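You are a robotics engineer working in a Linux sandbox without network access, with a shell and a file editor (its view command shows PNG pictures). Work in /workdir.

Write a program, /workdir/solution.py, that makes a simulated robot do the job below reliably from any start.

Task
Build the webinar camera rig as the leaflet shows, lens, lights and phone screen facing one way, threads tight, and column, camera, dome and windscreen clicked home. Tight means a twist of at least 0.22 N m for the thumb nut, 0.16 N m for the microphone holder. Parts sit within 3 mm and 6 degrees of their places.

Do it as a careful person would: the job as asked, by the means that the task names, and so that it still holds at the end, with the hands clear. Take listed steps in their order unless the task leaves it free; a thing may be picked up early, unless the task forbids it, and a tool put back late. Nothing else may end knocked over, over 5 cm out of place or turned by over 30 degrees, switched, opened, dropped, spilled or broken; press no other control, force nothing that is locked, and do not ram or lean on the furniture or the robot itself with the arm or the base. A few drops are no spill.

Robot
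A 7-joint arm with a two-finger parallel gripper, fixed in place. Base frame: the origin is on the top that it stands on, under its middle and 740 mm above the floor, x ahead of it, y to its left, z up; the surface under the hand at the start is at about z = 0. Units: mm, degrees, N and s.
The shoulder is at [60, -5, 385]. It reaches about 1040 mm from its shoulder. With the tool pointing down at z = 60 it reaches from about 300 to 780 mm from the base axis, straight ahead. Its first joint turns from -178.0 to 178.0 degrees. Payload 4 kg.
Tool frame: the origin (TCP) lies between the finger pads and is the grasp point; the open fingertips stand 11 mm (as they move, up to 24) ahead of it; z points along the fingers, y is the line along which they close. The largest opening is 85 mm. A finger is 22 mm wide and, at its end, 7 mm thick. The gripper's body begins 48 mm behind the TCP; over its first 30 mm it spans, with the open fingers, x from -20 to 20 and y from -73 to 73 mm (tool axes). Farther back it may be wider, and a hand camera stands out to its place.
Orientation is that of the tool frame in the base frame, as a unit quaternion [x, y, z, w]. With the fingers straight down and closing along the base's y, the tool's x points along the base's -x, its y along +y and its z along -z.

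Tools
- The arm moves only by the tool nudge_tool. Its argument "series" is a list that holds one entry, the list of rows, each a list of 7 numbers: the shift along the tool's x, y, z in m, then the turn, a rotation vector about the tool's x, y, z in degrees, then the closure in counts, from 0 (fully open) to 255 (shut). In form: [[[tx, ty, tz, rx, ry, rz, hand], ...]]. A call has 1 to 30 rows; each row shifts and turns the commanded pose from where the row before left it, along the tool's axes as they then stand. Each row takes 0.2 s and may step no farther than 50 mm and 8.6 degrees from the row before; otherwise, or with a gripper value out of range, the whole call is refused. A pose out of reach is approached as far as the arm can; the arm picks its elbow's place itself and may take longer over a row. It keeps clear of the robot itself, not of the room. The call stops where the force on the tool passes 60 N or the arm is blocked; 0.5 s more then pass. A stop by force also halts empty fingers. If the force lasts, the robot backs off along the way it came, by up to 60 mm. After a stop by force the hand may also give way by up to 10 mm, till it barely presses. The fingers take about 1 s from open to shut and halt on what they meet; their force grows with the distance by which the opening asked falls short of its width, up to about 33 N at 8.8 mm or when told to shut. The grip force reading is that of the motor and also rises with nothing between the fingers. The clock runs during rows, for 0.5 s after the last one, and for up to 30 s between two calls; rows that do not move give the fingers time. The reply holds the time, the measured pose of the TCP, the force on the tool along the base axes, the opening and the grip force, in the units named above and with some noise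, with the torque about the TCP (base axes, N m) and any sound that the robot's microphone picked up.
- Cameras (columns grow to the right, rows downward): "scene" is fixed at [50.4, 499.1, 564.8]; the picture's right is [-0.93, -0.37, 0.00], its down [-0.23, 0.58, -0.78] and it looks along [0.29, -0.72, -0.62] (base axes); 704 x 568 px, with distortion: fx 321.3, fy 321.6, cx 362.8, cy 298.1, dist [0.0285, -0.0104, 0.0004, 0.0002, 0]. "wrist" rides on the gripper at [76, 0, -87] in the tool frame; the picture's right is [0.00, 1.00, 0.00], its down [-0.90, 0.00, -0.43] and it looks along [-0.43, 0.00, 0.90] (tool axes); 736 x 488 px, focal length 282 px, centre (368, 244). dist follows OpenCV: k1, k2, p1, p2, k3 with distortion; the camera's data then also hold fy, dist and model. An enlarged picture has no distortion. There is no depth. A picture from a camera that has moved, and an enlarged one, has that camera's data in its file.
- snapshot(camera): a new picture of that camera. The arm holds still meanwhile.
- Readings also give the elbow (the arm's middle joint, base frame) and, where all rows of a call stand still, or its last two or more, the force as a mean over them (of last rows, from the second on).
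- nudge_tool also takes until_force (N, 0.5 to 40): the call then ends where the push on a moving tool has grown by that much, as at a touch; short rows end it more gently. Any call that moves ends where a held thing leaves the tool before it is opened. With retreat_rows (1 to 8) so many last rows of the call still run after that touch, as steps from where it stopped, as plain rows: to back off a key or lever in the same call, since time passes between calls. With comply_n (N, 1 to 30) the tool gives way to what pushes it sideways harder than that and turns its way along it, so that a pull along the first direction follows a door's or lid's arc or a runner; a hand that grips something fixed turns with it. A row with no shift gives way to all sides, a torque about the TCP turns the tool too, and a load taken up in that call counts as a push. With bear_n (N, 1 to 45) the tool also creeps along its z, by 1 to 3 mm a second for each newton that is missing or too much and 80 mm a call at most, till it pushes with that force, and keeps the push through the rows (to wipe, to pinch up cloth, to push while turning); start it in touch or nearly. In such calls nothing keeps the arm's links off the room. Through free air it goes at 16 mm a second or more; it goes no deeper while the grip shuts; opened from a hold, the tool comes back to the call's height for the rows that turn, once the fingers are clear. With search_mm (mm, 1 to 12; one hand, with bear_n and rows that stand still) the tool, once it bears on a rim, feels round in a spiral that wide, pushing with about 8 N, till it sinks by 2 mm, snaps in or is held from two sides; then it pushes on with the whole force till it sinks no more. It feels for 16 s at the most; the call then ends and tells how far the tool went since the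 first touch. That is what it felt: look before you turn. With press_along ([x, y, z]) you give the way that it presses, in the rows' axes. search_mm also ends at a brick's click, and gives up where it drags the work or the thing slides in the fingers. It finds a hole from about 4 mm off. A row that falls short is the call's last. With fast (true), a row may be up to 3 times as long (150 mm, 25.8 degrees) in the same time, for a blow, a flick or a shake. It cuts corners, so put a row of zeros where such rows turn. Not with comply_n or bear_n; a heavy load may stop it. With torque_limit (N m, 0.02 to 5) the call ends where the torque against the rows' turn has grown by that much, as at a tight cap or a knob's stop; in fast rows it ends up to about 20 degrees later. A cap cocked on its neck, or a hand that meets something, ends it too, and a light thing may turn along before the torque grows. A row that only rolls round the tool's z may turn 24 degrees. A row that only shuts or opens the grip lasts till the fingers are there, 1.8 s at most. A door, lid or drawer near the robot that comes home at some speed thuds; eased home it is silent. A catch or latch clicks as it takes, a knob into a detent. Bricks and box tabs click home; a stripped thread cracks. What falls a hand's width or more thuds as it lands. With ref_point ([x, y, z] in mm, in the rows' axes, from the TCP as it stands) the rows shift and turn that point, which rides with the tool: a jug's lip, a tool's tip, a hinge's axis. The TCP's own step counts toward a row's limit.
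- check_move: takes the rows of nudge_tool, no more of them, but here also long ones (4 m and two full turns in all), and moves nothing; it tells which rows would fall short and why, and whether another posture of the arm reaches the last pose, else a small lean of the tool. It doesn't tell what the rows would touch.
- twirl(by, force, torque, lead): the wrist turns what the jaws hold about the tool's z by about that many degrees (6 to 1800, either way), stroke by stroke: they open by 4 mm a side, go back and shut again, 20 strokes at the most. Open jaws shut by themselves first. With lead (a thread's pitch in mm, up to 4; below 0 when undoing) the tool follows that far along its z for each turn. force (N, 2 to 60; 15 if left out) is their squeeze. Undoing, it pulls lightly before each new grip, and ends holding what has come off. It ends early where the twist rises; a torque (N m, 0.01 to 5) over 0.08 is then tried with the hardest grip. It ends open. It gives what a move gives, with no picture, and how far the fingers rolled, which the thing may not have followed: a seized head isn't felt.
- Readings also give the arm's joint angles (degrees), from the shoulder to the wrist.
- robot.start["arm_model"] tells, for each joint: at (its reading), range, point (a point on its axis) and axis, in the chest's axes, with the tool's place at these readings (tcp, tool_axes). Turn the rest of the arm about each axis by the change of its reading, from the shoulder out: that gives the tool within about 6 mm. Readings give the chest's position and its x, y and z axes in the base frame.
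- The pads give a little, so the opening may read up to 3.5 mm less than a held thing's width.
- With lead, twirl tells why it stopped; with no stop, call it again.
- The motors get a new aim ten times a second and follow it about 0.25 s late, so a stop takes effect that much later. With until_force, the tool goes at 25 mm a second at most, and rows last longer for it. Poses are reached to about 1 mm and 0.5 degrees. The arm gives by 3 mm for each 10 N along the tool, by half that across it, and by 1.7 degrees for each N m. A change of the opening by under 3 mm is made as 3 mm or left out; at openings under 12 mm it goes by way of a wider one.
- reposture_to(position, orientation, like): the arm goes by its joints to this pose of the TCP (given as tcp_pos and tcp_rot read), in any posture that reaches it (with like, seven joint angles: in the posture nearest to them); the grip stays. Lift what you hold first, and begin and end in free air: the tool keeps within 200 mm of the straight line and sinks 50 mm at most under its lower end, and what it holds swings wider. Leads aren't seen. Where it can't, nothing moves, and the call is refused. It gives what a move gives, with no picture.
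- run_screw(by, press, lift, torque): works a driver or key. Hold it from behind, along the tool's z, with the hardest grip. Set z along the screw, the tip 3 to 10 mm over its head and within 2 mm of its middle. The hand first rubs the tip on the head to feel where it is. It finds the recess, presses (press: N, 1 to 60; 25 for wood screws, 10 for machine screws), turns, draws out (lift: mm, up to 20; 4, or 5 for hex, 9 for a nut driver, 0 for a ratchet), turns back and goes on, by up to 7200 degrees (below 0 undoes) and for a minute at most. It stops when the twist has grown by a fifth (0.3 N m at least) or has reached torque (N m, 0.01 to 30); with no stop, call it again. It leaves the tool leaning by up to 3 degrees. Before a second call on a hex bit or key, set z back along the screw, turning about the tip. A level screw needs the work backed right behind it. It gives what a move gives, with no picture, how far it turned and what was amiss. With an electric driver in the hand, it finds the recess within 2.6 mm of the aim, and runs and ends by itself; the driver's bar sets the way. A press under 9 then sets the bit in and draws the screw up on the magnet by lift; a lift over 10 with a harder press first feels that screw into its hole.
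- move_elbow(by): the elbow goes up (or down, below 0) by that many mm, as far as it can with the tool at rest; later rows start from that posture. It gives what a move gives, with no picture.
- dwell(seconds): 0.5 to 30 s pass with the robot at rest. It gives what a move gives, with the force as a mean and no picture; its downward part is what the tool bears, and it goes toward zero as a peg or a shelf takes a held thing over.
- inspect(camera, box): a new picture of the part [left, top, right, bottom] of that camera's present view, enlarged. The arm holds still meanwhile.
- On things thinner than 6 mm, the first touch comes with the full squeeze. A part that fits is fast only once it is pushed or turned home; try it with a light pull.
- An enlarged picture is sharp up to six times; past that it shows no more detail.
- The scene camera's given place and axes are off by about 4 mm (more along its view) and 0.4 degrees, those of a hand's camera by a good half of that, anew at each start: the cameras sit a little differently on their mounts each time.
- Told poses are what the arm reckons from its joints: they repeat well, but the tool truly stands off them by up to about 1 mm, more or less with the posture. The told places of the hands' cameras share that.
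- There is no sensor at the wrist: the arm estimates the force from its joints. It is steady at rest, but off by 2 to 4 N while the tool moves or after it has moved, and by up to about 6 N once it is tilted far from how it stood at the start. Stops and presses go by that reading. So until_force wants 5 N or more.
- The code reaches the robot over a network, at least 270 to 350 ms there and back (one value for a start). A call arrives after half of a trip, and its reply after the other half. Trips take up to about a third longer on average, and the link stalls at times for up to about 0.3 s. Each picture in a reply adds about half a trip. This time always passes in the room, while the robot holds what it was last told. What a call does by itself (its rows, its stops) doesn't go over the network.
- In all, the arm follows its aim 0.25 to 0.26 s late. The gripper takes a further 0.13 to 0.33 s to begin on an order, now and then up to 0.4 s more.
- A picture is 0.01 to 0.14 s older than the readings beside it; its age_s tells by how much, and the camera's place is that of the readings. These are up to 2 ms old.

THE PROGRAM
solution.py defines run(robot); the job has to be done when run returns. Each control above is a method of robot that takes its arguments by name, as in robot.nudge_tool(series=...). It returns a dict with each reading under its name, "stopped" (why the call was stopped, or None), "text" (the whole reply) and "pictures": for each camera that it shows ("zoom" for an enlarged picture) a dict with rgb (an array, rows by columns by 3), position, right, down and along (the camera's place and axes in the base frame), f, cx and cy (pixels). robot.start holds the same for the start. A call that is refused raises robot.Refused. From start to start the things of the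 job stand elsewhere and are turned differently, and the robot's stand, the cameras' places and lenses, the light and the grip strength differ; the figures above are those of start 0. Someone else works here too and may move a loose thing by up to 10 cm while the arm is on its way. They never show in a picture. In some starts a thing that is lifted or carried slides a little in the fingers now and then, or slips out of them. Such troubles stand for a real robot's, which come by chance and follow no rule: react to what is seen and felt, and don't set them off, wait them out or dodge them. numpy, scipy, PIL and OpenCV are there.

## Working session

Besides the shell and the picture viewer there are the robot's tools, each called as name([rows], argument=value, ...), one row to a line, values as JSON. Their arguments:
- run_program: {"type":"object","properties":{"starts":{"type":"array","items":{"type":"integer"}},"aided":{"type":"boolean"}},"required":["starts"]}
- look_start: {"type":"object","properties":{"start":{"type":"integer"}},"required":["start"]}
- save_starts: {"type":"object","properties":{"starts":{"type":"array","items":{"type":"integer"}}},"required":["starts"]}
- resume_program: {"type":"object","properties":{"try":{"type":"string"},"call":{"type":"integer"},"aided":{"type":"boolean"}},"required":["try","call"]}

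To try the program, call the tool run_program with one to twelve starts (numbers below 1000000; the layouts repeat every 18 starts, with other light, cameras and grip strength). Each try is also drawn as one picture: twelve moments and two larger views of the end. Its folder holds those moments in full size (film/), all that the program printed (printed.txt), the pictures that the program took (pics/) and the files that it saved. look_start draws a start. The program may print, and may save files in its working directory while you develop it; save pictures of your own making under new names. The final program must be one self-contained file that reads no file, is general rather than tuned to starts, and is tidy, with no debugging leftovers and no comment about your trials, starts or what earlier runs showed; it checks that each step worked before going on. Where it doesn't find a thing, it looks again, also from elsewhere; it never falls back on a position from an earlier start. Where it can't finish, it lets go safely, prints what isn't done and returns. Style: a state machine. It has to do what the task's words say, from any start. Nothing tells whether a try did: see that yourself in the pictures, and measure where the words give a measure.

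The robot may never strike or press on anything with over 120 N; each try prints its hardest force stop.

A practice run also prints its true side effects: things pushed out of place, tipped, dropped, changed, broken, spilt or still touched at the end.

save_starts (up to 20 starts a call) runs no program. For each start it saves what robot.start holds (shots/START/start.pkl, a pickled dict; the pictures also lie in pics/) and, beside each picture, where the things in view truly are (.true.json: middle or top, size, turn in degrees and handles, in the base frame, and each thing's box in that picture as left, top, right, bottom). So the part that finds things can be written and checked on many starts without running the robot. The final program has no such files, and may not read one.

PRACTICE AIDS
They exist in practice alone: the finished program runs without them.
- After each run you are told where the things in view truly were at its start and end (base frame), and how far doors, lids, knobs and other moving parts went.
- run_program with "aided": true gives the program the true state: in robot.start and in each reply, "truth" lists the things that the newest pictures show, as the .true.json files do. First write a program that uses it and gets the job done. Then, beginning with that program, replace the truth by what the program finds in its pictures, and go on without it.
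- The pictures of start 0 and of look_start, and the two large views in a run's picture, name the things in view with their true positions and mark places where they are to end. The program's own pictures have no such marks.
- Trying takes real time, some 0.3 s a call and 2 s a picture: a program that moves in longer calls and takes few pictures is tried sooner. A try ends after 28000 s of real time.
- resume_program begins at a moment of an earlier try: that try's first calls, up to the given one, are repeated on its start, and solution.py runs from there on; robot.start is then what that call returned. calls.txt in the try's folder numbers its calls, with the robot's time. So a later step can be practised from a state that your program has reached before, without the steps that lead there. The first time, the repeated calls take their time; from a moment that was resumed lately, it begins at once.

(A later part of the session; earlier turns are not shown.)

```bash
cd /workdir && cat src/k_bench.py src/h_room.py dev/trace.py
```

```text
# ------------------------------------------------------- what is known so far

KIT = ["crossbar", "phone", "diffuser", "diffuser", "washer", "holder", "nut", "windscreen", "dome", "cradle",
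       "camera", "light", "light", "column", "microphone"]
# Stretches of the desk in the board's frame: middle, half size, and the distance and number of looks they take.
ZONES = {"left": ((-290, 0), (200, 220), 480, 3), "middle": ((0, 0), (170, 220), 430, 2),
         "right": ((280, 0), (190, 220), 460, 3)}
USUAL_SIDE = {"phone": "right", "diffuser": "right", "light": "right", "cradle": "right"}
LEAFLET_PLACE = shift(0, 215)
UNSEEN = [(Shape(Box(940, 440, (0, 100), "any"), gap=30, skin_gap=30), np.eye(4)),
          (Shape(Box(70, 12, (0, 145), "any")), HOMES["phone"][0]),
          (Shape(Box(560, (0, 30), (0, 300), "any"), gap=20, skin_gap=20), LEAFLET_PLACE @ shift(0, -15) @ LEAFLET_LEAN)]
LEAFLET_AND_RIM = Shape(Box(444, (0, 2), (-10, 318), "paper"), gap=100, skin_gap=100)
AT_HOME = 0.3  # the least score of a part in the rack
GLIMPSED, SEEN = 0.37, 0.47  # the least agreement of a fit from afar and from near
OVER_ALL_PARTS = 170


class Thing:
    def __init__(self, kind):
        self.kind, self.pose, self.views, self.shunned = kind, None, [], collections.Counter()
        self.last_seen, self.searches = None, 0
        self.racked = self.offered = self.clicked = self.tight = False

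    @property
    def shape(self):
        return SHAPES[self.kind]

    @property
    def middle(self):
        return apply(self.pose, self.shape.middle)

    def frame(self, margin):
        return apply(self.pose, self.shape.box(margin))

    def doubt(self):
        """Has it looked at afresh before it is taken."""
        self.views, self.racked, self.offered = [], False, False

    def lose(self):
        self.pose, self.last_seen = None, self.middle

    def shun(self, move):
        """Makes the way of taking it that went wrong less likely next time."""
        self.shunned[move.index] += 5


class Bench:
    """Where the board and all things stand, and the ways of finding that out."""

    def __init__(self, arm):
        self.arm, self.board, self.cast = arm, None, None
        self.base, self.leaflet = Thing("base"), Thing("leaflet")
        self.parts = [Thing(kind) for kind in KIT]

    def standing(self, *but):
        things = [t for t in (self.base, self.leaflet, *self.parts) if t.pose is not None and t not in but]
        return [(RACK, self.board)] + [(t.shape, t.pose) for t in things]

    def room(self, *but):
        return Room(self.board, self.standing(*but))

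    def relief(self, thing, level):
        """The relief of all else that reaches down to some height."""
        others = self.standing(self.leaflet, thing)
        return Relief(self.board, [(shape, T) for shape, T in others if apply(T, shape.box())[:, 2].min() < level])

    def evidence(self, views, point):
        return [Evidence(v, mat_grey(v, self.board, self.cast), np.linalg.norm(v.eye - point)) for v in views]

    def go_and_look(self, room, points, distance, earlier=(), tiles=1):
        """A picture of the points from a side that is unlike the earlier ones."""
        floor = OVER_ALL_PARTS if any(t.pose is None for t in self.parts) else 0
        for farther, steepest in ((1, 50), (1.3, 65), (1.7, 65)):
            tools = choose_vantage(self.arm, room, points, farther * distance, [v.eye for v in earlier], steepest)
            for tool in itertools.islice(tools, 5):
                if self.arm.travel(tool, room, floor=floor):
                    return self.arm.photograph(points, tiles)
        raise NoWay("no place to look from")

    def look_over(self, zone, room):
        middle, half, distance, count = ZONES[zone]
        points, views = apply(self.board, np.r_[middle, 25] + CORNERS * np.r_[half, 25] * (0.88, 0.88, 1)), []
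        for _ in range(count):
            views.append(self.go_and_look(room, points, distance, views, tiles=2))
        return views

    def scene(self):
        return straightened(self.arm.call("snapshot", camera="scene")["pictures"]["scene"])

    def place_board(self):
        """Finds the board roughly, from where the hand is and if need be from around there."""
        arm, pictures = self.arm, self.arm.robot.start["pictures"]
        views, start = [straightened(pictures["scene"]), View(pictures["wrist"], arm.tool, arm.opening, arm.mount)], arm.tool
        for swivel in (25, -25, None):
            self.board, merit = find_board(views)
            if merit > 1.2:
                return
            if swivel:
                arm.straight(turn(Z, swivel) @ moved(start, 60 * Z))
                views = [self.scene(), arm.photograph()]
        raise Trouble("the board isn't to be seen")

    def survey(self):
        self.place_board()
        arm, unseen = self.arm, Room(self.board, [(shape, self.board @ T) for shape, T in UNSEEN])
        order = sorted(ZONES, key=lambda z: ZONES[z][0][0], reverse=apply(inverse(self.board), arm.tool[:3, 3])[0] > 0)
        seen, wide = {}, []
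        for zone in order:
            seen[zone] = self.look_over(zone, unseen)
            wide.append(self.scene())
            if zone == "middle":
                wide.append(self.go_and_look(unseen, apply(self.board @ LEAFLET_PLACE, CORNERS * (330, 90, 120) + (0, 50, 120)), 480))
        self.take_stock(seen, wide)
        if any(t.pose is None for t in self.parts):
            self.look_everywhere()

    def take_stock(self, seen, wide):
        views = sum(seen.values(), [])
        self.arm.mount.set(rough_mount(views))
        self.board = calibrate(views, find_board(views[::2], self.board)[0], LANDMARKS)
        greys = np.array([mat_grey(v, self.board, None) for v in views])
        self.cast = np.median(greys - greys.mean(1, keepdims=True), 0)
        self.base.pose = self.board @ BASE_ON_BOARD
        place = self.board @ LEAFLET_PLACE
        rough = find_leaflet(self.evidence(wide, place[:3, 3]), place, 150)[0]
        self.leaflet.pose = refine(self.leaflet.shape, rough, views + wide, (12, 8, 5, 3), leeway([15, 15, 4], [2, 2, 5]))
        self.identify({side: seen[side] + seen["middle"] for side in ("left", "right")})

    def follow_leaflet(self):
        shape, before = self.leaflet.shape, self.leaflet.pose
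        evidence = self.evidence([self.scene()], self.leaflet.middle)
        T, merit = find_leaflet(evidence, before @ inverse(LEAFLET_LEAN), 105)
        far = np.linalg.norm(apply(T, shape.box()) - self.leaflet.frame(0), axis=1).max() > 25
        if far and merit > max(0.8, scores(shape, before[None], evidence, 6)[0] + 0.25):
            self.leaflet.pose = T

    def identify(self, seen):
        """Looks for every missing part in the views of the board's sides, on its usual side first."""
        evidence = {side: self.evidence(views, apply(self.board, (*ZONES[side][0], 20))) for side, views in seen.items()}
        for usual, thing, side in itertools.product((True, False), self.parts, seen):
            if thing.pose is None and usual == (USUAL_SIDE.get(thing.kind, "left") == side):
                xs = np.sign(ZONES[side][0][0]) * np.arange(-20, 520, 6)
                spots = apply(self.board, list(itertools.product(xs, range(-220, 240, 6), [0])))
                if thing.last_seen is not None and thing.searches % 2:
                    spots = spots[np.linalg.norm((spots - thing.last_seen)[:, :2], axis=1) > 30]
                self.seek(thing, evidence[side], spots)

    def explain(self, evidence, *but):
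        for e in evidence:
            e.forget()
            for shape, T in [(MAT, self.board), (STAND, np.eye(4)), (LEAFLET_AND_RIM, self.leaflet.pose), *self.standing(*but)]:
                flat = shape in (MAT, self.base.shape) or (shape is SHAPES["crossbar"] and T[2, 3] > 100)
                e.explain(shape, T, filled=not flat)

    def seek(self, thing, evidence, spots):
        """Looks for a part where the kit keeps it, then on all the spots."""
        self.explain(evidence, thing)
        shape, taken = thing.shape, [t.middle for t in (self.base, *self.parts) if t.pose is not None]
        homes = [T for T in self.board @ np.reshape(HOMES.get(thing.kind, []), (-1, 4, 4))
                 if np.linalg.norm(apply(T, shape.middle) - taken, axis=1).min() > 15]
        if thing.kind in RACKED and homes:
            merits = scores(shape, np.array(homes), evidence, 1.5)
            if merits.max() > AT_HOME:
                thing.pose, thing.merit, thing.racked = homes[merits.argmax()], merits.max(), True
                return
        behind = apply(inverse(self.leaflet.pose @ inverse(LEAFLET_LEAN)), spots)
        spots = spots[((np.abs(behind[:, 0]) > 210) | (behind[:, 1] < 0)) & (STAND.body.distance(spots * (1, 1, 0) + Z) > 5)]
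        levels = [40] + [400] * any(t.pose is not None and t.pose[2, 3] > 100 for t in self.parts)
        T, thing.merit = max((search(thing.kind, evidence, self.relief(thing, level), spots, homes, self.standing(thing))
                              for level in levels), key=lambda found: found[1])
        for e in evidence:
            e.forget()
        if thing.merit > GLIMPSED:
            thing.pose = T

    def examine(self, thing):
        """Looks at a loose part from two or three sides and fits it afresh; it counts as lost if it isn't there."""
        room, guess, frame, views = self.room(), thing.pose, thing.frame(22), []
        relief, middle = self.relief(thing, max(thing.middle[2], 40)), thing.middle
        spots = middle + np.array(list(itertools.product(range(-20, 21, 4), range(-20, 21, 4), [0])))
        try:
            while len(views) < 3:
                views.append(self.go_and_look(room, frame, 190 + thing.shape.radius, views))
                if len(views) > 1:
                    evidence = self.evidence(views, middle)
                    self.explain(evidence, thing)
                    T, thing.merit = search(thing.kind, evidence, relief, spots, [guess], self.standing(thing))
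                    sure = thing.merit > SEEN + 0.08 and right_way_round(thing.kind, T, evidence, self.standing(thing))[1]
                    if sure or thing.merit < GLIMPSED:
                        break
            if thing.merit > SEEN:
                thing.pose, thing.views = T, views
        finally:
            if not thing.views:
                thing.lose()

    def confirm(self, thing, view):
        """Whether a new view shows the part where it was; its pose gains from that view."""
        others = self.standing(thing)
        T = refine(thing.shape, thing.pose, [view], (3, 2, 1), leeway(1.5, 3), blockers=others)
        thing.merit = agreement(thing.shape, T, [view], others)
        if thing.merit < GLIMPSED or np.linalg.norm(apply(T, thing.shape.middle) - thing.middle) > 4:
            return False
        thing.views = thing.views[-2:] + [view]
        prior = leeway([1, 1, 0.25], [0.4, 0.4, 0.8]) if thing.racked else leeway(1, 2)
        thing.pose = refine(thing.shape, T, thing.views, (1.5, 1, 0.7), prior, thing.pose, others)
        return True

    @staticmethod
    def track(things, view, point, *blockers):
        """The small shift with which a view shows things that hang together round a point."""
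        group = Group([(t.shape, t.pose) for t in things], point, 60)
        return refine(group, np.eye(4), [view], (2.5, 1.5, 1, 0.7), leeway([1, 1, 0.3], [0.1, 0.1, 0.4]), blockers=blockers)

    def look_at_seat(self, thing, seat, depth):
        """Fits a part that should be on its seat, or stuck on the way there; tells whether it is to be seen there."""
        shape, others, prior, foot = thing.shape, self.standing(thing), leeway([1.5, 1.5, 3], 3), np.zeros(3)
        views = [self.arm.photograph(thing.frame(12), tiles=2)]
        starts = [thing.pose] + [moved(seat, h * Z) for h in np.arange(4, depth + 3, 4)]
        if shape.radius > 60:
            starts += [seat @ turn(axis, degrees) for axis in (X, Y) for degrees in (3.5, -3.5)]
        for _ in range(2):
            views.append(self.go_and_look(self.room(), thing.frame(14), 170 + shape.radius, views, tiles=2))
            seated = refine(shape, seat, views, (2.5, 1.5, 1, 0.7), prior, blockers=others, pivot=foot)
            T, merit = best_fit(shape, seated, starts, views, prior, SLIGHT_LEAD, others, foot)
            thing.merit = merit
            if merit > SEEN:
                thing.pose, thing.views = right_way_round(thing.kind, T, self.evidence(views, T[:3, 3]), others)[0], views
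                return True
        return False

    def settle(self, thing, seat):
        """Fits a seated part once more, now that its height is known."""
        thing.pose = refine(thing.shape, thing.pose, thing.views, (1, 0.7), leeway([0.7, 0.7, 0.15], [0.5, 0.5, 2]), seat,
                            self.standing(thing), np.zeros(3))
        thing.doubt()

    def look_everywhere(self):
        room = self.room()
        seen = {zone: self.look_over(zone, room) for zone in ZONES}
        self.identify({side: seen[side] + seen["middle"] for side in ("left", "right")})

    def look_for(self, thing):
        """Looks for a missing part round the place where it was last known, then all over the board."""
        thing.searches += 1
        self.follow_leaflet()
        if thing.last_seen is not None and thing.searches % 3:
            room, near, views = self.room(), np.r_[thing.last_seen[:2], 20], []
            for _ in range(3):
                views.append(self.go_and_look(room, near + CORNERS * (120, 120, 20), 380, views, tiles=2))
            spots = near + np.array(list(itertools.product(range(-135, 136, 5), range(-135, 136, 5), [0])))
            self.seek(thing, self.evidence(views, near), spots)
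        if thing.pose is None:
            self.look_everywhere()
# -------------------------------------------------------------- clearances

STAND = Shape(Box((-95, 125), (-135, 220), (0, 112), "robot"), rod(36, 112, 900, "robot").at(-55, 170),
              rod(50, 112, 330, "robot").at(60, 0), gap=14, skin_gap=14)
MAT_RIM = gather(MAT.pieces[0].edges(3))[0]
MAT_RIM = MAT_RIM[MAT_RIM[:, 2] == BOARD_TOP]


@functools.lru_cache(200)
def hand_boxes(narrow, wide, sweep=0.0, padding=0.0):
    """The room that the hand takes at all openings in a range and on its way in, as middles and half sizes."""
    low = np.array([[box.low for box in finger_boxes(o) + BODY_BOXES] for o in (narrow, wide)]).min(0)
    high = np.array([[box.high for box in finger_boxes(o) + BODY_BOXES] for o in (narrow, wide)]).max(0)
    extra = padding * (high[:, 2:] < fingertip(wide) - 20)
    low, high = low - extra - sweep * Z, high + extra
    return (low + high) / 2, (high - low) / 2


def box_gaps(points, boxes):
    middles, halves = boxes
    return np.max(np.abs(points[:, None] - middles) - halves, -1)


class Room:
    """What stands in the arm's way: the desk, the board and clouds of points on all else."""

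    def __init__(self, board, things):
        self.to_board = inverse(board)
        clouds = [apply(T, shape.cloud) for shape, T in things]
        self.fixed = np.vstack(clouds) if clouds else np.zeros((0, 3))
        self.cloud = np.vstack([self.fixed, STAND.cloud, apply(board, MAT_RIM)])
        self.tall = self.fixed[self.fixed[:, 2] > 70][::3]

    def ground(self, points, border=0.0):
        local = apply(self.to_board, points)
        return BOARD_TOP * np.all(np.abs(local[..., :2]) < BOARD_HALF + border, -1)

    def room_gap(self, points, border=6.0):
        """How far points stay above the ground and within the space that belongs to the job."""
        local = apply(self.to_board, points)
        sideways = np.minimum(JOB_HALF_WIDTH - np.abs(local[..., 0]), JOB_BACK - local[..., 1])
        return np.minimum(points[..., 2] - self.ground(points, border), sideways).min(-1, initial=999)

    def near(self, points, margin):
        low, high = points.min(0) - margin, points.max(0) + margin
        cloud = self.cloud[self.cloud[:, 2] > low[2]]
        return cloud[np.all((cloud > low) & (cloud < high), 1)]

    def hand_gaps(self, tools, boxes):
        """The hand's height over the ground, for many tool poses at once."""
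        return self.room_gap(apply(tools, (boxes[0][:, None] + boxes[1][:, None] * CORNERS).reshape(-1, 3)), 1)

    def hand_gap(self, tool, boxes, enough=20):
        corners = apply(tool, (boxes[0][:, None] + boxes[1][:, None] * CORNERS).reshape(-1, 3))
        local = apply(inverse(tool), self.near(corners, enough))
        local = local[(local[:, 2] < 25 + enough) & ((np.abs(local[:, 0]) < 20 + enough) | (local[:, 2] < enough - 83))]
        return min(box_gaps(local, boxes).min(initial=enough), enough)

    def thing_gap(self, shape, T, enough=20):
        corners = apply(T, shape.box())
        local = apply(inverse(T), self.near(corners, enough))
        local = local[np.all((local > shape.low - enough) & (local < shape.high + enough), 1)]
        return min(shape.body.distance(local).min(initial=enough), enough)

    def arm_gap(self, joints):
        """How far the upper arm and the forearm stay from things; joints as Kinematics.forward gives them."""
        gap = self.room_gap(joints[[3, 5]]) - 55
        for a, b in ((joints[1], joints[3]), (joints[3], joints[5])):
            share = np.clip((self.tall - a) @ (b - a) / ((b - a) @ (b - a)), 0, 1)
            gap = min(gap, np.linalg.norm(self.tall - a - share[:, None] * (b - a), axis=1).min(initial=999) - 55)
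        return gap




# ---- practice-only tracing
import pickle,time,os,json,resource
np.set_printoptions(precision=1,suppress=True,linewidth=200)
_log=open('o.txt','w');_n=[0,0]
def P(*x): _log.write(' '.join(f'{v:.2f}' if isinstance(v,(float,np.floating)) else str(v) for v in x)+'\n');_log.flush()
_print=print
def print(*x): P('!!',*x);_print(*x)
def _d(A,B):
    "B relative to A in world axes"
    return f"{(B-A)[:3,3]}{Rotation.from_matrix(B[:3,:3]@A[:3,:3].T).as_rotvec(degrees=True)}"
def _ov(name,view,items):
    k=2 if view.size.max()<500 else 1
    im=(255*(view.rgb/255.)**.7).astype(np.uint8).copy()
    for sh,T in items:
        idx=edges_in_view(sh,T,view,[i for i in items if i[1] is not T],most=3000)
        for u in view.project(apply(T,sh.edge[idx]))[0]: cv2.circle(im,(int(u[0]*16),int(u[1]*16)),16,(0,255,0),-1,cv2.LINE_AA,4)
    _n[1]+=1;cv2.imwrite(f'v{_n[1]:03d}_{name}.jpg',im[:,:,::-1],[1,88])
    c=view.told;pickle.dump((dict(rgb=cv2.imencode('.jpg',view.rgb,[1,97])[1],position=c[:3,3],right=c[:3,0],down=c[:3,1],along=c[:3,2],f=view.f,cx=view.centre[0]+.5,cy=view.centre[1]+.5),view.tool,view.opening,view.mount.error,[([k for k in SHAPES if SHAPES[k] is s][0],T) for s,T in items]),open(f'v{_n[1]:03d}.pkl','wb'))
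    return _n[1]
def _h(rep):
    s=_S[0]
    return f"h={s.height()+rep['tcp_pos'][2]-s.arm.tool[2,3]:.1f}" if s.held is not None else f"z={rep['tcp_pos'][2]}"
_S=[None]
class Spy:
    def __init__(s,r): s.r=r;s.start=r.start;s.Refused=r.Refused
    def __getattr__(s,name):
        def f(**k):
            if time.time()-_t0>_LIMIT: raise TimeoutError
            rep=getattr(s.r,name)(**k);_n[0]+=1
            if name not in('inspect','snapshot'):
                o={a:b for a,b in k.items() if a not in('series','position','orientation','like','press_along')}
                extra=[l for l in rep['text'].split('\n') if l.strip() and l.split(':')[0].strip(' 0123456789') not in _KEYS]
                if extra or rep['stopped'] or 'bear_n' in o or name=='twirl':
                    st=(rep['stopped'] or '').replace('the force on the tool changed by as much as was asked; the commanded pose now lies on the row\'s line, as far along as the tool got','TOUCH').replace('; the commanded pose is now the measured one','').replace('it sank and bears again, or is held from two sides','SANK').replace('stopped in ','')
                    P(f"   #{_n[0]} {name[:6]}{list(o.values()) if name!='twirl' else ''} t={rep['time_s']:.0f} {_h(rep)} F={rep['ft_force']}",st,' | '.join(extra).replace('the tool went since the first touch','went')[:250])
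            return rep
        return f
_KEYS={"joints allow a turn about the tool's z of",'stopped','stopped in row','time_s','tcp_pos','tcp_rot','ft_force','torque','opening','gripper_force','joint angles','elbow','chest position','chest axes','mean force'}
def _wrap(cls,name,after):
    old=getattr(cls,name)
    def f(s,*a,**k):
        pre=dict(s.__dict__);pre['poses']={id(x):x.pose for x in a if isinstance(x,Thing)};pre['support']=s.seat() if cls is Builder and s.step else None
        r=None
        try: r=old(s,*a,**k);return r
        finally:
            try: after(s,pre,r,*a)
            except Exception as e: P('trace error',name,repr(e))
    f.__name__=name;setattr(cls,name,f)
def _brd(b,t): return f"{apply(inverse(b.board),t.middle).round()} tilt {angle(t.pose[:3,2],Z):.0f}" if t.pose is not None else 'LOST'
_wrap(Bench,'identify',lambda b,p,r,seen:P('found',[(t.kind[:4],round(float(getattr(t,'merit',0)),2)) for t in b.parts]))
def _pk(v):
    c=v.told;return (dict(rgb=cv2.imencode('.jpg',v.rgb,[1,97])[1],position=c[:3,3],right=c[:3,0],down=c[:3,1],along=c[:3,2],f=v.f,cx=v.centre[0]+.5,cy=v.centre[1]+.5),v.tool)
_wrap(Bench,'take_stock',lambda b,p,r,seen,wide:pickle.dump(({z:[_pk(v) for v in vs] for z,vs in seen.items()},[_pk(v) for v in wide],p['board']),open('survey.pkl','wb')))
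def _ex(b,p,r,t):
    P('  examine',t.kind,t.merit,_brd(b,t),_d(p['poses'][id(t)],t.pose) if t.pose is not None else '',[_ov('exam_'+t.kind,v,[(t.shape,t.pose)]) for v in t.views])
_wrap(Bench,'examine',_ex)
_wrap(Bench,'confirm',lambda b,p,r,t,v:P('  confirm',r,t.merit,_d(p['poses'][id(t)],t.pose),_ov('conf_'+t.kind,v,[(t.shape,t.pose)])))
_wrap(Bench,'follow_leaflet',lambda b,p,r:_lf.append(b.leaflet.pose) or len(_lf)>1 and _lf[-2] is not _lf[-1] and P('  LEAFLET moved',_d(*_lf[-2:])));_lf=[]
_wrap(Bench,'look_for',lambda b,p,r,t:P('  look_for',t.kind,getattr(t,'merit',0),_brd(b,t)))
def _pl(s,p,r):
    m=s.move
    if m: P('  plan','final' if m.final else 'haul' if m.askew else 'rest',m.cost,f"tilt {angle((m.start@m.grasp)[:3,2],-Z):.0f}>{angle((m.end@m.grasp)[:3,2],-Z):.0f} w {m.width:.1f} slack {m.slack} at {m.grasp[:3,3]}",'' if m.final else apply(inverse(s.bench.board),m.end[:3,3]),'cpu',round(time.process_time()))
_wrap(Builder,'plan',_pl)
_fit=fit_held;_last=[None,0]
def fit_held(shape,T,e,*a):
    r=_fit(shape,T,e,*a);_last[:]=e.view,agreement(shape,r[0],[e.view],a[2]),r[1];return r
def _sh(s,p,r,view=None):
    if s.held is not None:
        items=[(s.part.shape,_last[0].tool@s.held)]+([(t.shape,s.drift@t.pose) for t in s.rig.values()] if view else [])
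        c=s.part.shape.middle;A,B=p['held']@shift(*c),s.held@shift(*c)
        P('  held'+' SLID'*_last[2],_last[1],'op',s.arm.opening,_d(A,B) if np.linalg.norm((A-B)[:3,3])>.7 or turn_between(A,B)>1.2 else '',_ov('held_'+s.part.kind,_last[0],items))
_wrap(Builder,'see_held',_sh)
_wrap(Builder,'align',lambda s,p,r:r and P('  aligned: seat moved',(s.drift@s.seat()-s.seat())[:3,3],'off',_d(s.destination(),s.in_hand())))
_wrap(Builder,'insert',lambda s,p,r:r and P('  inserted' if r.__name__=='push_home' else '  NOT IN',_d(s.destination(),s.in_hand()),s.arm.sounds or ''))
def _las(b,p,r,t,seat,depth):
    P('  seat',r,t.merit,_d(seat,t.pose),[_ov('seat_'+t.kind,v,[(t.shape,t.pose)]) for v in (t.views if r else _pics[-3:])])
_wrap(Bench,'look_at_seat',_las)
_photo=Arm.photograph;_pics=[]
def _ph(s,*a,**k):
    _pics[:]=_pics[-3:]+[_photo(s,*a,**k)];return _pics[-1]
Arm.photograph=_ph
def _save(s,p,r):
    P('==',('clear ' if s.clearing else '')+(s.step.name if s.step else 'end'),'call',_n[0],'base',_d(s.bench.board@BASE_ON_BOARD,s.bench.base.pose),'t',s.arm.reply['time_s'],'cpu',round(time.process_time()),'real',round(time.time()-_t0),'MB',resource.getrusage(0).ru_maxrss//1024)
    b=s.bench;things=[b.base,b.leaflet]+b.parts
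    pickle.dump((b.board,b.cast,s.arm.mount.error,[(t.pose,t.clicked,t.racked) for t in things],{k:things.index(t) for k,t in s.rig.items()},s.arm.closure),open(f'state{_n[0]}.pkl','wb'))
_wrap(Builder,'choose',_save)
_fin=Builder.finish
def finish(s):
    if s.step is None and len(s.rig)>1:
        b=s.bench;pts=apply(b.base.pose,CORNERS*(150,70,100)+(0,0,115));views=[]
        for _ in range(3): views.append(b.go_and_look(b.room(),pts,420,views,tiles=4))
        D=b.track(s.rig.values(),views[0],pts.mean(0))
        for n,t in s.rig.items():
            o=b.standing(t);T=refine(t.shape,t.pose,views,(3,2,1,.7),leeway(1.5,3),blockers=o)
            P('  review',n,agreement(t.shape,T,views,o),len(matches(t.shape,T,views,o)),_d(t.pose,T))
        P([_ov('review_all',v,[(t.shape,t.pose) for t in s.rig.values()]) for v in views])
    return _fin(s)
Builder.finish=finish
_t0=time.time();_LIMIT=6000
def run(robot):
    s=Builder(Spy(robot));state=s.survey;_S[0]=s
    if robot.start['time_s']>1:
        b=s.bench;things=[b.base,b.leaflet]+b.parts;path=open('/workdir/dev/resume.txt').read().strip()
        b.board,b.cast,e,L,rig,s.arm.closure=pickle.load(open(path,'rb'));s.arm.mount.set(e);_n[0]=int(path.split('state')[-1][:-4])
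        for t,l in zip(things,L): t.pose,t.clicked,t.racked=l
        s.rig={k:things[i] for k,i in rig.items()};state=s.choose
        st0=pickle.load(open('/workdir/shots/0/start.pkl','rb'));robot.start.setdefault('pictures',{}).setdefault('wrist',st0['pictures']['wrist'])
    try: s.run(state)
    except Exception:
        import traceback;P(traceback.format_exc());_print('CRASH')
```

```bash
cd /workdir && cat tmp/p5.py tmp/d3.py tmp/fake.py dev/ed.py dev/log.sh; cat src/g_arm.py
```

```text
__name__='x';exec(open('/workdir/tmp/d1.py').read())
run,state,vn=sys.argv[1],int(sys.argv[2]),int(sys.argv[3])
f,arm,b=load(run.replace('_','_start'),4,state)
V,items=load_v(run,vn)
part=min([t for t in b.parts if t.kind=='light'],key=lambda t:t.pose[2,3]);part.pose=items[0][1]
step=STEPS[8];seat=[t for t in b.parts if t.kind=='crossbar'][0].pose@step.place
pl=Planner(arm,b,part,step,seat,[]);room=pl.room()
start,end=pl.start(room),pl.seat(room)
print('seat',seat[:3,3],'leaflet',apply(inverse(b.board),b.leaflet.pose[:3,3]))
for k in np.argsort(end.bounds)[:22]:
    r=end.reaches[k];c=r.cost+end.costs(k)[0]
    print(k,'w',r.width,'along',r.frame[:3,2],'close',r.frame[:3,1],'cost %.1f'%c.min(),'rough %.1f'%end.least[k],'at',(r.frame@pose(None,r.offsets[c.argmin()]))[:3,3])
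rests=pl.rests(pl.lying(),room)
print(len(rests))
out=[]
for r in rests:
    m=best_move(r,end,36)
    if m: a=best_move(start,r,36);out.append((round(m.cost,1),a and round(a.cost,1),apply(inverse(b.board),r.T[:3,3]).round(),(b.board[:3,:3].T@r.T[:3,2]).round(1),r.T[2,:3].round()))
for o in sorted(out,key=lambda o:o[0])[:20]: print(o)
__name__='x';exec(open('/workdir/tmp/d1.py').read())
run,state,vn,k,kind=sys.argv[1],int(sys.argv[2]),int(sys.argv[3]),int(sys.argv[4]),sys.argv[5]
f,arm,b=load(run.replace('_','_start'),4,state)
V,items=load_v(run,vn)
Q,c=arm.kin.postures(V.tool[None])
T0=items[0][1]
part=min([t for t in b.parts if t.kind==kind],key=lambda t:t.pose[2,3]);part.pose=None;held=inverse(V.tool)@T0;arm.load=(part.shape,held)
step=STEPS[k];sup=b.base if step.on=='base' else [t for t in b.parts if t.kind==step.on][0];seat=sup.pose@step.place
pl=Planner(arm,b,part,step,seat,[]);room=b.room()
poses=moved(seat,3*Z)@spins(kind)
_r=f.reposture_to
def rp(position,orientation,like):
    qs=np.linspace(f.q,like,30);P=np.array([arm.kin.forward(q)[0][:3,3] for q in qs]);a,b_=P[0],P[-1];s=np.clip((P-a)@(b_-a)/((b_-a)@(b_-a)),0,1)
    print("REPOSTURE",f.q,np.array(like),"dev",np.linalg.norm(P-a-s[:,None]*(b_-a),axis=1).max(),np.linalg.norm(P-np.linspace(a,b_,30),axis=1).max(),"sink",min(a[2],b_[2])-P[:,2].min());return _r(position,orientation,like)
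f.reposture_to=rp
old=arm.width;n=[0]
def ic(room,tools,post):
    r=old(room,tools,post);n[0]+=1
    if 0:print('   ',r,tools[:,2,3].max().round(),arm.gaps(room,tools,post).round().astype(int))
    return r
arm.width=ic
for j in np.argsort(c[0])[:2]:
  f.q=Q[0][j];f.o=V.opening;arm.note(f.rep_());print(arm.q,V.opening);n[0]=0
  print([ (room.hand_gap(T@inverse(held),hand_boxes(round(V.opening),min(85,round(V.opening)+7),sweep=55),20)) for T in poses])
  for T in pl.placings(held,poses,3.5):
    T=moved(T,-3*Z);tool=T@inverse(held);goal=moved(tool,(step.depth+HOVER+6)*Z)
    ends=arm.ends(goal,[tool,tool@BACK]);print('ends',ends,[arm.gaps(room,goal[None],[e]) for e in ends],arm.gaps(room,arm.tool[None],[arm.q]))
    print(arm.travel(goal,room,[tool,tool@BACK]),n);break
# dry run of motion planning with a kinematic stand-in
exec(open('/workdir/dev/lib.py').read())
class Fake:
    class Refused(Exception):pass
    def __init__(s,n):
        s.start=pickle.load(open(f'/workdir/shots/{n}/start.pkl','rb'));s.start['truth']=json.load(open(f'/workdir/shots/{n}/pics/000_scene.true.json'))['things']
        s.K=Kinematics(s.start);s.q=np.array(s.start['joint angles']);s.t=0;s.o=85;s.rep=0
    def rep_(s):
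        T=s.K.forward(s.q)[0];return {'tcp_pos':T[:3,3],'tcp_rot':Rotation.from_matrix(T[:3,:3]).as_quat(),'joint angles':s.q.round(),'opening':s.o,'ft_force':[0,0,0],'stopped':None,'time_s':round(s.t,1),'text':''}
    def nudge_tool(s,series,**k):
        T=s.K.forward(s.q)[0];P=[]
        for r in series[0]:
            assert np.linalg.norm(r[:3])<=.05 and np.linalg.norm(r[3:6])<=8.6
            T=T@pose(Rotation.from_rotvec(r[3:6],degrees=True).as_matrix(),np.array(r[:3])*1000);P.append(T)
        s.q=s.K.follow(s.q,P)[-1];s.t+=.2*len(P)+.8;s.o=85*(1-r[6]/255);return s.rep_()
    def reposture_to(s,position,orientation,like):
        s.t+=np.abs(s.q-like).max()/20+.8;s.q=np.array(like);s.rep+=1;return s.rep_()
    def inspect(s,camera,box):
        p=dict(s.start['pictures']['wrist']);z=736/(box[2]-box[0]);e=s.K.forward(s.q)[0]@EYE;p.update(f=282*z,cx=(368-box[0])*z,cy=(244-box[1])*z,position=e[:3,3],right=e[:3,0],down=e[:3,1],along=e[:3,2]);s.t+=.5
        return {'pictures':{'zoom':p}}
    def snapshot(s,camera):
        s.t+=.5;return {'pictures':{camera:s.start['pictures'][camera]}}
def sub(p,a,b):
    p=p if p[0]=='/' else __import__('glob').glob(f'/workdir/src/{p}_*.py')[0]
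    s=open(p).read(); assert a in s,(p,a); open(p,'w').write(s.replace(a,b))
def between(p,a,b,new):
    p=p if p[0]=='/' else __import__('glob').glob(f'/workdir/src/{p}_*.py')[0]
    s=open(p).read(); i=s.index(a); j=s.index(b,i) if b else len(s); open(p,'w').write(s[:i]+new+s[j:])
#!/bin/bash
# usage: log.sh RUN_START [from-regex] [to-regex]
sed -n "/${2:-^}/,/${3:-NEVERMATCH}/p" /workdir/runs/${1/_/_start}/o.txt | grep -v -E "held 0.[789][0-9] op [0-9.]*  [0-9]*$|^found" | sed -E 's/\[ +/[/g; s/ +/ /g; s/-0\. /0 /g; s/-0\.\]/0]/g; s/ \]/]/g; s/\. / /g; s/\.\]/]/g; s/ MB [0-9]+//; s/, / /g; s/nudge_//' | sed -E "s#\|? ?stops so far.*##" | grep -v -E "^ #[0-9]+ \[[0-9]*\] t=[0-9]+ [hz]=[-0-9.]+ F=\[[^]]*\] *$" | cut -c1-${W:-170}
# -------------------------------------------------------------- kinematics

def about_z(a):
    c, s, o = np.cos(a), np.sin(a), np.zeros_like(a)
    return np.stack([c, -s, o, s, c, o, o, o, o + 1], -1).reshape(a.shape + (3, 3))


def about_y(a):
    c, s, o = np.cos(a), np.sin(a), np.zeros_like(a)
    return np.stack([c, o, s, o, o + 1, o, -s, o, c], -1).reshape(a.shape + (3, 3))


def wrapped(a):
    return (a + 180) % 360 - 180


class Kinematics:
    """The arm as a shoulder, an elbow and a wrist; joint angles in degrees."""

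    SWIVELS = np.array([0, -15, 15, -30, 30, -50, 50])

    def __init__(self, start):
        model = start["arm_model"]
        self.limits = np.array(model["range"], float)
        self.points = np.array(model["point"], float) + start["chest position"]
        self.axes = unit(np.array(model["axis"], float))
        self.tool = pose(Rotation.from_matrix(np.transpose(model["tool_axes"])).as_matrix(),
                         np.add(model["tcp"], start["chest position"]))
        self.tool, self.points, self.axes = self.forward(-np.array(model["at"]))
        self.shoulder = np.r_[self.points[0, :2], self.points[1, 2]]
        heights = np.r_[self.points[[1, 3, 5], 2], self.tool[2, 3]]
        self.upper, self.fore, self.hand = np.diff(heights)

    def forward(self, q):
        """The tool's pose, and a point on each joint's axis with that axis."""
        turns = Rotation.from_rotvec(self.axes * np.asarray(q)[:, None], degrees=True).as_matrix()
        rot, pos, points, axes = np.eye(3), np.zeros(3), [], []
        for point, axis, step in zip(self.points, self.axes, turns):
            points.append(rot @ point + pos)
            axes.append(rot @ axis)
            pos = pos + rot @ (point - step @ point)
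            rot = rot @ step
        return pose(rot, pos) @ self.tool, np.array(points), np.array(axes)

    def postures(self, tools):
        """For each tool pose, joint angles at several elbow places and both wrist bends, with their costs."""
        wrist = tools[:, :3, 3] - self.hand * tools[:, :3, 2] - self.shoulder
        span = np.linalg.norm(wrist, axis=1)[:, None, None]
        line = unit(wrist)[:, None]
        foot = (self.upper ** 2 - self.fore ** 2 + span ** 2) / (2 * span)
        up = unit(Z - line[..., 2:] * line)
        swivel = np.radians(self.SWIVELS)[:, None]
        elbow = foot * line + np.sqrt(np.maximum(self.upper ** 2 - foot ** 2, 0)) * (
            np.cos(swivel) * up + np.sin(swivel) * np.cross(line, up))
        q1, q2 = np.arctan2(elbow[..., 1], elbow[..., 0]), np.radians(angle(elbow, Z))
        rot = about_z(q1) @ about_y(q2)
        fore = np.einsum("nmji,nmj->nmi", rot, unit(wrist[:, None] - elbow))
        q3, q4 = -np.arctan2(fore[..., 1], fore[..., 0]), np.radians(angle(fore, Z))
        rest = np.swapaxes(rot @ about_z(-q3) @ about_y(q4), -1, -2) @ (tools[:, None, :3, :3] @ self.tool[:3, :3].T)
        q = np.degrees(np.stack([q1, q2, q3, q4, -np.arctan2(rest[..., 1, 2], rest[..., 0, 2]),
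                                 np.radians(angle(rest[..., 2], Z)), -np.arctan2(rest[..., 2, 1], -rest[..., 2, 0])], -1))
        q = np.concatenate([q, wrapped(q * [1, 1, 1, 1, 1, -1, 1] + [0, 0, 0, 0, 180, 0, 180])], 1)
        cost = self.strain(q) + np.tile(np.square(self.SWIVELS / 50), 2)
        return q, np.where(span[:, 0] < self.upper + self.fore - 3, cost, np.inf)

    def play(self, q):
        """How far each joint is from its nearer stop."""
        return np.minimum(q - self.limits[:, 0], self.limits[:, 1] - q)

    def strain(self, q):
        """How awkward a posture is: near a stop, stretched out, or with the wrist straight or bent back."""
        room = self.play(q)
        cost = np.sum(np.square(np.maximum(1 - room / [20, 15, 20, 30, 25, 14, 25], 0)), -1) * 3
        cost += 3 * np.square(np.maximum(1 - np.abs(q[..., 5]) / 25, 0)) + 1.5 * (q[..., 5] < 0)
        return np.where(room.min(-1) > 2, cost, np.inf)

    def follow(self, q, tools):
        """The joint angles that the arm goes through along a path, moving least; None if it can't."""
        path, least = [], np.minimum(self.play(q) - 1, 2)
        for goal in tools:
            for _ in range(8):
                now, points, axes = self.forward(q)
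                error = np.r_[(goal[:3, 3] - now[:3, 3]) / 300,
                              Rotation.from_matrix(goal[:3, :3] @ now[:3, :3].T).as_rotvec()]
                if np.abs(error).max() < 0.002:
                    break
                J = np.hstack([np.cross(axes, now[:3, 3] - points) / 300, axes]).T
                q = q + np.clip(np.degrees(J.T @ np.linalg.solve(J @ J.T + 1e-4 * np.eye(6), error)), -20, 20)
            else:
                return None
            if np.any(self.play(q) < least):
                return None
            path.append(q)
```

```bash
cd /workdir && export OMP_NUM_THREADS=1; grep -i -n refus runs/025_start56/calls.txt runs/025_start54/calls.txt | head; head -5 runs/025_start56/calls.txt; cat tmp/d1.py; time timeout 500 python3 tmp/p5.py 025_55 328 78; W=150 dev/log.sh 025_55 "== right light" | head -60
```

```text
1 5.0 s nudge_tool
2 5.3 s inspect
3 5.8 s inspect
4 8.4 s nudge_tool
5 8.7 s inspect
exec(open('/workdir/tmp/fake.py').read())
def load(run,n,st):
    f=Fake(n);arm=Arm(f);b=Bench(arm);things=[b.base,b.leaflet]+b.parts
    b.board,b.cast,e,L,rig,arm.closure=pickle.load(open(f'/workdir/runs/{run}/state{st}.pkl','rb'))
    for t,l in zip(things,L): t.pose,t.clicked,t.racked=l
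    return f,arm,b
if __name__=='__main__':
  for run,n,st,v,kind in (('015_3',3,150,32,'column'),('015_14',14,353,75,'light')):
    f,arm,b=load(run.replace('_','_start'),n,st)
    V,items=load_v(run,v)
    th=[t for t in b.parts if t.kind==kind]
    if kind=='column': th[0].pose=items[0][1];th=th[0]
    else: th=[t for t in th if t.pose[2,3]<100][0]
    Q,c=arm.kin.postures(V.tool[None]);print(np.c_[Q[0],c[0]])
    f.q=Q[0][c[0].argmin()];f.o=V.opening;arm.note(f.rep_())
    room=b.room();print('gap now',arm.gaps(room,arm.tool[None],arm.q[None]))
    cands=list(itertools.islice(choose_vantage(arm,room,th.frame(22),190+th.shape.radius,[V.eye] if kind=='column' else []),30));print(len(cands))
    for T in cands[:8]:
        q=f.q.copy();t0=time.time();r=arm.travel(T,room);print(r,T[:3,3],angle(T[:3,2],-Z),time.time()-t0,len(arm.ends(T,())));f.q=q;arm.note(f.rep_())
seat [174.76 304.82 140.72] leaflet [-95.62 231.21   1.47]
3 w 74.0 along [ 0.    0.26 -0.97] close [-1. -0. -0.] cost 1.5 rough 0.1 at [ 0.   -0.97 48.63]
2 w 74.0 along [ 0.    0.26 -0.97] close [1. 0. 0.] cost 1.6 rough 0.2 at [ 0.   -0.97 48.63]
5 w 74.0 along [ 0.    0.5  -0.87] close [-1. -0. -0.] cost 1.6 rough 0.3 at [ 0.   -2.23 48.87]
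1 w 74.0 along [ 0.  0. -1.] close [-1. -0. -0.] cost 1.7 rough 0.4 at [ 0.    0.   54.54]
68 w 14.0 along [ 0.26  0.   -0.97] close [0. 1. 0.] cost 1.8 rough 0.2 at [ 0.59  5.   65.75]
69 w 14.0 along [ 0.26  0.   -0.97] close [-0. -1. -0.] cost 1.8 rough 0.2 at [ 0.59  5.   65.75]
0 w 74.0 along [ 0.  0. -1.] close [1. 0. 0.] cost 1.8 rough 0.5 at [ 0.    0.   54.54]
49 w 14.0 along [ 0.  0. -1.] close [-0. -1. -0.] cost 1.9 rough 0.4 at [ 0.    5.   58.96]
48 w 14.0 along [ 0.  0. -1.] close [0. 1. 0.] cost 1.9 rough 0.4 at [ 0.    5.   58.96]
66 w 14.0 along [ 0.5   0.   -0.87] close [0. 1. 0.] cost 1.9 rough 0.3 at [-5.25  5.   68.1 ]
67 w 14.0 along [ 0.5   0.   -0.87] close [-0. -1. -0.] cost 1.9 rough 0.3 at [-5.25  5.   68.1 ]
4 w 74.0 along [ 0.    0.5  -0.87] close [1. 0. 0.] cost 2.0 rough 0.6 at [ 0.   -2.23 48.87]
7 w 74.0 along [ 0.    0.71 -0.71] close [-1. -0. -0.] cost 2.1 rough 0.7 at [ 0.   -3.95 48.95]
6 w 74.0 along [ 0.    0.71 -0.71] close [1. 0. 0.] cost 2.4 rough 1.0 at [ 0.   -3.95 48.95]
50 w 14.0 along [-0.26  0.   -0.97] close [0. 1. 0.] cost 2.4 rough 0.8 at [-0.59  5.   65.75]
51 w 14.0 along [-0.26  0.   -0.97] close [-0. -1. -0.] cost 2.4 rough 0.8 at [-0.59  5.   65.75]
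52 w 14.0 along [-0.5   0.   -0.87] close [0. 1. 0.] cost 2.8 rough 1.2 at [ 5.25  5.   68.1 ]
53 w 14.0 along [-0.5   0.   -0.87] close [-0. -1. -0.] cost 2.8 rough 1.2 at [ 5.25  5.   68.1 ]
64 w 14.0 along [ 0.71  0.   -0.71] close [0. 1. 0.] cost 2.9 rough 0.7 at [-4.66  5.   74.87]
65 w 14.0 along [ 0.71  0.   -0.71] close [-0. -1. -0.] cost 3.0 rough 0.8 at [-4.66  5.   74.87]
9 w 74.0 along [ 0.    0.87 -0.5 ] close [-1. -0. -0.] cost 3.1 rough 1.2 at [ 0.    2.61 37.72]
8 w 74.0 along [ 0.    0.87 -0.5 ] close [1. 0. 0.] cost 3.5 rough 1.6 at [ 0.    2.61 37.72]
96
(np.float64(3.2), None, array([-120., -102.,   45.]), array([ 0.9, -0.5,  0. ]), array([-1.,  0.,  0.]))
(np.float64(3.3), None, array([-117., -136.,   45.]), array([ 1., -0.,  0.]), array([-1.,  0.,  0.]))
(np.float64(3.4), None, array([-232.,  -78.,   20.]), array([ 0.9, -0.5,  0. ]), array([ 0., -1.,  0.]))
(np.float64(3.4), None, array([-288.,  -68.,   20.]), array([ 0.,  1., -0.]), array([ 0., -1.,  0.]))
(np.float64(3.4), None, array([-262.,  -56.,   20.]), array([-0.5,  0.9, -0. ]), array([ 0., -1.,  0.]))
(np.float64(3.5), None, array([-242.,   24.,   20.]), array([ 0.5, -0.9,  0. ]), array([ 0., -1.,  0.]))
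(np.float64(3.5), None, array([ 116., -136.,   45.]), array([-1.,  0., -0.]), array([-1.,  0.,  0.]))
(np.float64(3.5), None, array([  8., -86.,  45.]), array([ 0.9, -0.5,  0. ]), array([-1.,  0.,  0.]))
(np.float64(3.5), None, array([ -56., -146.,   45.]), array([-0.9,  0.5, -0. ]), array([-1.,  0.,  0.]))
(np.float64(3.6), None, array([-165., -104.,   20.]), array([ 1., -0.,  0.]), array([ 0., -1.,  0.]))
(np.float64(3.7), None, array([ -88., -122.,   20.]), array([-0.9,  0.5, -0. ]), array([ 0., -1.,  0.]))
(np.float64(3.9), None, array([  32., -146.,   45.]), array([0.9, 0.5, 0. ]), array([-1.,  0.,  0.]))
(np.float64(4.0), None, array([-128., -102.,   45.]), array([ 0.9, -0.5,  0. ]), array([1., 0., 0.]))
(np.float64(4.1), None, array([-117., -136.,   45.]), array([ 1., -0.,  0.]), array([1., 0., 0.]))
(np.float64(4.2), None, array([ -32., -146.,   45.]), array([-0.9,  0.5, -0. ]), array([1., 0., 0.]))
(np.float64(4.4), None, array([-110., -144.,   20.]), array([-0.5,  0.9, -0. ]), array([ 0., -1.,  0.]))
(np.float64(4.4), None, array([ 116., -136.,   45.]), array([-1.,  0., -0.]), array([1., 0., 0.]))
(np.float64(4.5), None, array([  24., -110.,   45.]), array([ 0.9, -0.5,  0. ]), array([1., 0., 0.]))
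(np.float64(4.6), None, array([  24., -154.,   45.]), array([0.9, 0.5, 0. ]), array([1., 0., 0.]))
(np.float64(5.0), None, array([-274.,  -96.,   20.]), array([0.5, 0.9, 0. ]), array([ 0., -1.,  0.]))
== right light call 328 base [0 0 0][0 0 0] t 953.50 cpu 263 real 1894
 examine light 0.83 [263 -184 16] tilt 102 [-0.6 1.8 1][-1.5 -0.6 0.7] [68 69]
 plan rest 2.03 tilt 13>0 w 74.0 slack 7.0 at [0 12 41] [-240.4 -34.3 20.1] cpu 272
 confirm True 0.84 [0.4 -0.5 0.4][0.3 0.3 0] 70
 #345 [5] t=1013 h=0.2 F=[-0.3 0.0 -0.3] row 8: TOUCH 
 examine light 0.75 [-273 -17 20] tilt 89 [0.1 0.1 -0.7][0 -0.7 -0.1] [73 74]
 plan rest 1.46 tilt 1>0 w 74.0 slack 7.0 at [0 8 41] [-91.5 -104 20.1] cpu 281
 confirm True 0.88 [0 -0.1 0.3][0 0.4 0.1] 75
 #366 [5] t=1054 h=-0.4 F=[-1.9 -0.3 1.4] row 8: TOUCH 
 examine light 0.78 [-128 -104 20] tilt 89 [-0.1 -0.3 0.3][0.5 -0.3 0.3] [78 79]
 plan rest 1.46 tilt 1>0 w 74.0 slack 7.0 at [0 8 41] [-91.5 -104 20.1] cpu 289
 confirm True 0.88 [0.1 -0.2 0][-0.4 0.7 -0.2] 80
 #387 [5] t=1089 h=-0.0 F=[0.8 1.2 0.5] row 8: TOUCH 
 examine light 0.80 [-128 -105 20] tilt 90 [-0.5 -0.3 -0.7][0.4 -0.3 0.2] [83 84]
 plan rest 1.46 tilt 0>0 w 74.0 slack 7.0 at [0 8 41] [-91.5 -104 20.1] cpu 296
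 confirm True 0.89 [0 -0.1 -0.3][-0.3 0.1 -0.1] 85
 #408 [5] t=1124 h=-0.2 F=[-0.7 -1.1 -0.2] row 8: TOUCH 
 examine light 0.80 [-128 -104 19] tilt 90 [0.1 -0.2 -0.7][0.3 0.1 0.1] [88 89]
 plan rest 1.46 tilt 0>0 w 74.0 slack 7.0 at [0 8 41] [-91.5 -104 20.1] cpu 304
 confirm True 0.89 [0 0.2 0.3][0 0 0] 90
 #427 [5] t=1157 h=-0.2 F=[-0.3 0.0 0.6] row 8: TOUCH 
 examine light 0.75 [-128 -104 20] tilt 89 [-0.1 -0.3 0.3][0.3 -0.4 0.1] [93 94]
 plan rest 1.46 tilt 1>0 w 74.0 slack 7.0 at [0 8 41] [-91.5 -104 20.1] cpu 313
 confirm True 0.89 [0.1 0 -0.1][-0.3 0.6 -0.1] 95
 #448 [5] t=1194 h=0.4 F=[-1.2 0.9 1.3] row 8: TOUCH 
 examine light 0.71 [-127 -104 21] tilt 89 [-0.5 0.5 0.1][0 -0.8 0.2] [98 99]
 plan rest 1.46 tilt 1>0 w 74.0 slack 7.0 at [0 8 41] [-91.5 -104 20.1] cpu 323
 confirm True 0.86 [0.1 -0.3 0][0.2 0.7 0] 100
 #469 [5] t=1230 h=0.7 F=[0.3 -0.3 -1.5] row 8: TOUCH 
 examine light 0.79 [-128 -103 20] tilt 90 [0.4 -0.1 -0.7][0.5 -0.2 0.1] [103 104]
 plan rest 1.46 tilt 0>0 w 74.0 slack 7.0 at [0 8 41] [-91.5 -104 20.1] cpu 333
 confirm True 0.89 [0 -0.1 -0.1][-0.4 0.3 -0.1] 105
 #490 [5] t=1268 h=0.2 F=[-0.8 -1.6 -0.1] row 8: TOUCH 
 examine light 0.80 [-129 -104 19] tilt 90 [-0.1 -0.1 -1][-0.5 -0.4 0.2] [108 109]
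 plan rest 1.46 tilt 0>0 w 74.0 slack 7.0 at [0 8 41] [-91.5 -104 20.1] cpu 342
 confirm True 0.89 [0 0.1 -0.1][0.2 0.2 0.1] 110
 #511 [5] t=1305 h=-0.2 F=[0.0 -0.6 1.3] row 8: TOUCH 
 examine light 0.79 [-128 -103 20] tilt 90 [-0.5 -0.1 -0.5][0 -0.4 0.2] [113 114]
 plan rest 1.46 tilt 0>0 w 74.0 slack 7.0 at [0 8 41] [-91.5 -104 20.1] cpu 352
 confirm True 0.89 [0 0.1 1.1][-0.1 0.7 0] 115
 #532 [5] t=1342 h=0.0 F=[-0.8 -0.4 -0.3] row 8: TOUCH 
 examine light 0.76 [-129 -104 20] tilt 89 [-0.1 -0.2 -0.4][0.1 -1 0.3] [118 119]
 plan rest 1.46 tilt 1>0 w 74.0 slack 7.0 at [0 8 41] [-91.5 -104 20.1] cpu 361
 confirm True 0.87 [0.1 -0.2 0][-0.2 0.7 -0.1] 120
 #553 [5] t=1379 h=1.2 F=[1.1 -0.5 1.2] row 8: TOUCH 
 examine light 0.77 [-128 -104 20] tilt 89 [-0.1 -0.3 -1.5][-0.1 -0.5 0.3] [123 124]
 plan rest 1.46 tilt 1>0 w 74.0 slack 7.0 at [0 8 41] [-91.5 -104 20.1] cpu 372
 confirm True 0.89 [0 0 0][-0.1 0.4 0] 125
 #574 [5] t=1416 h=0.3 F=[-0.4 -0.8 0.1] row 8: TOUCH 
 examine light 0.75 [-128 -104 19] tilt 90 [-0.2 -0.4 -1.2][0.5 -0.6 0.2] [128 129]
 plan rest 1.46 tilt 0>0 w 74.0 slack 7.0 at [0 8 41] [-91.5 -104 20.1] cpu 375
!! Not done: right light left diffuser right diffuser cradle microphone phone windscreen
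real	0m14.046s
user	0m13.732s
sys	0m0.349s
```

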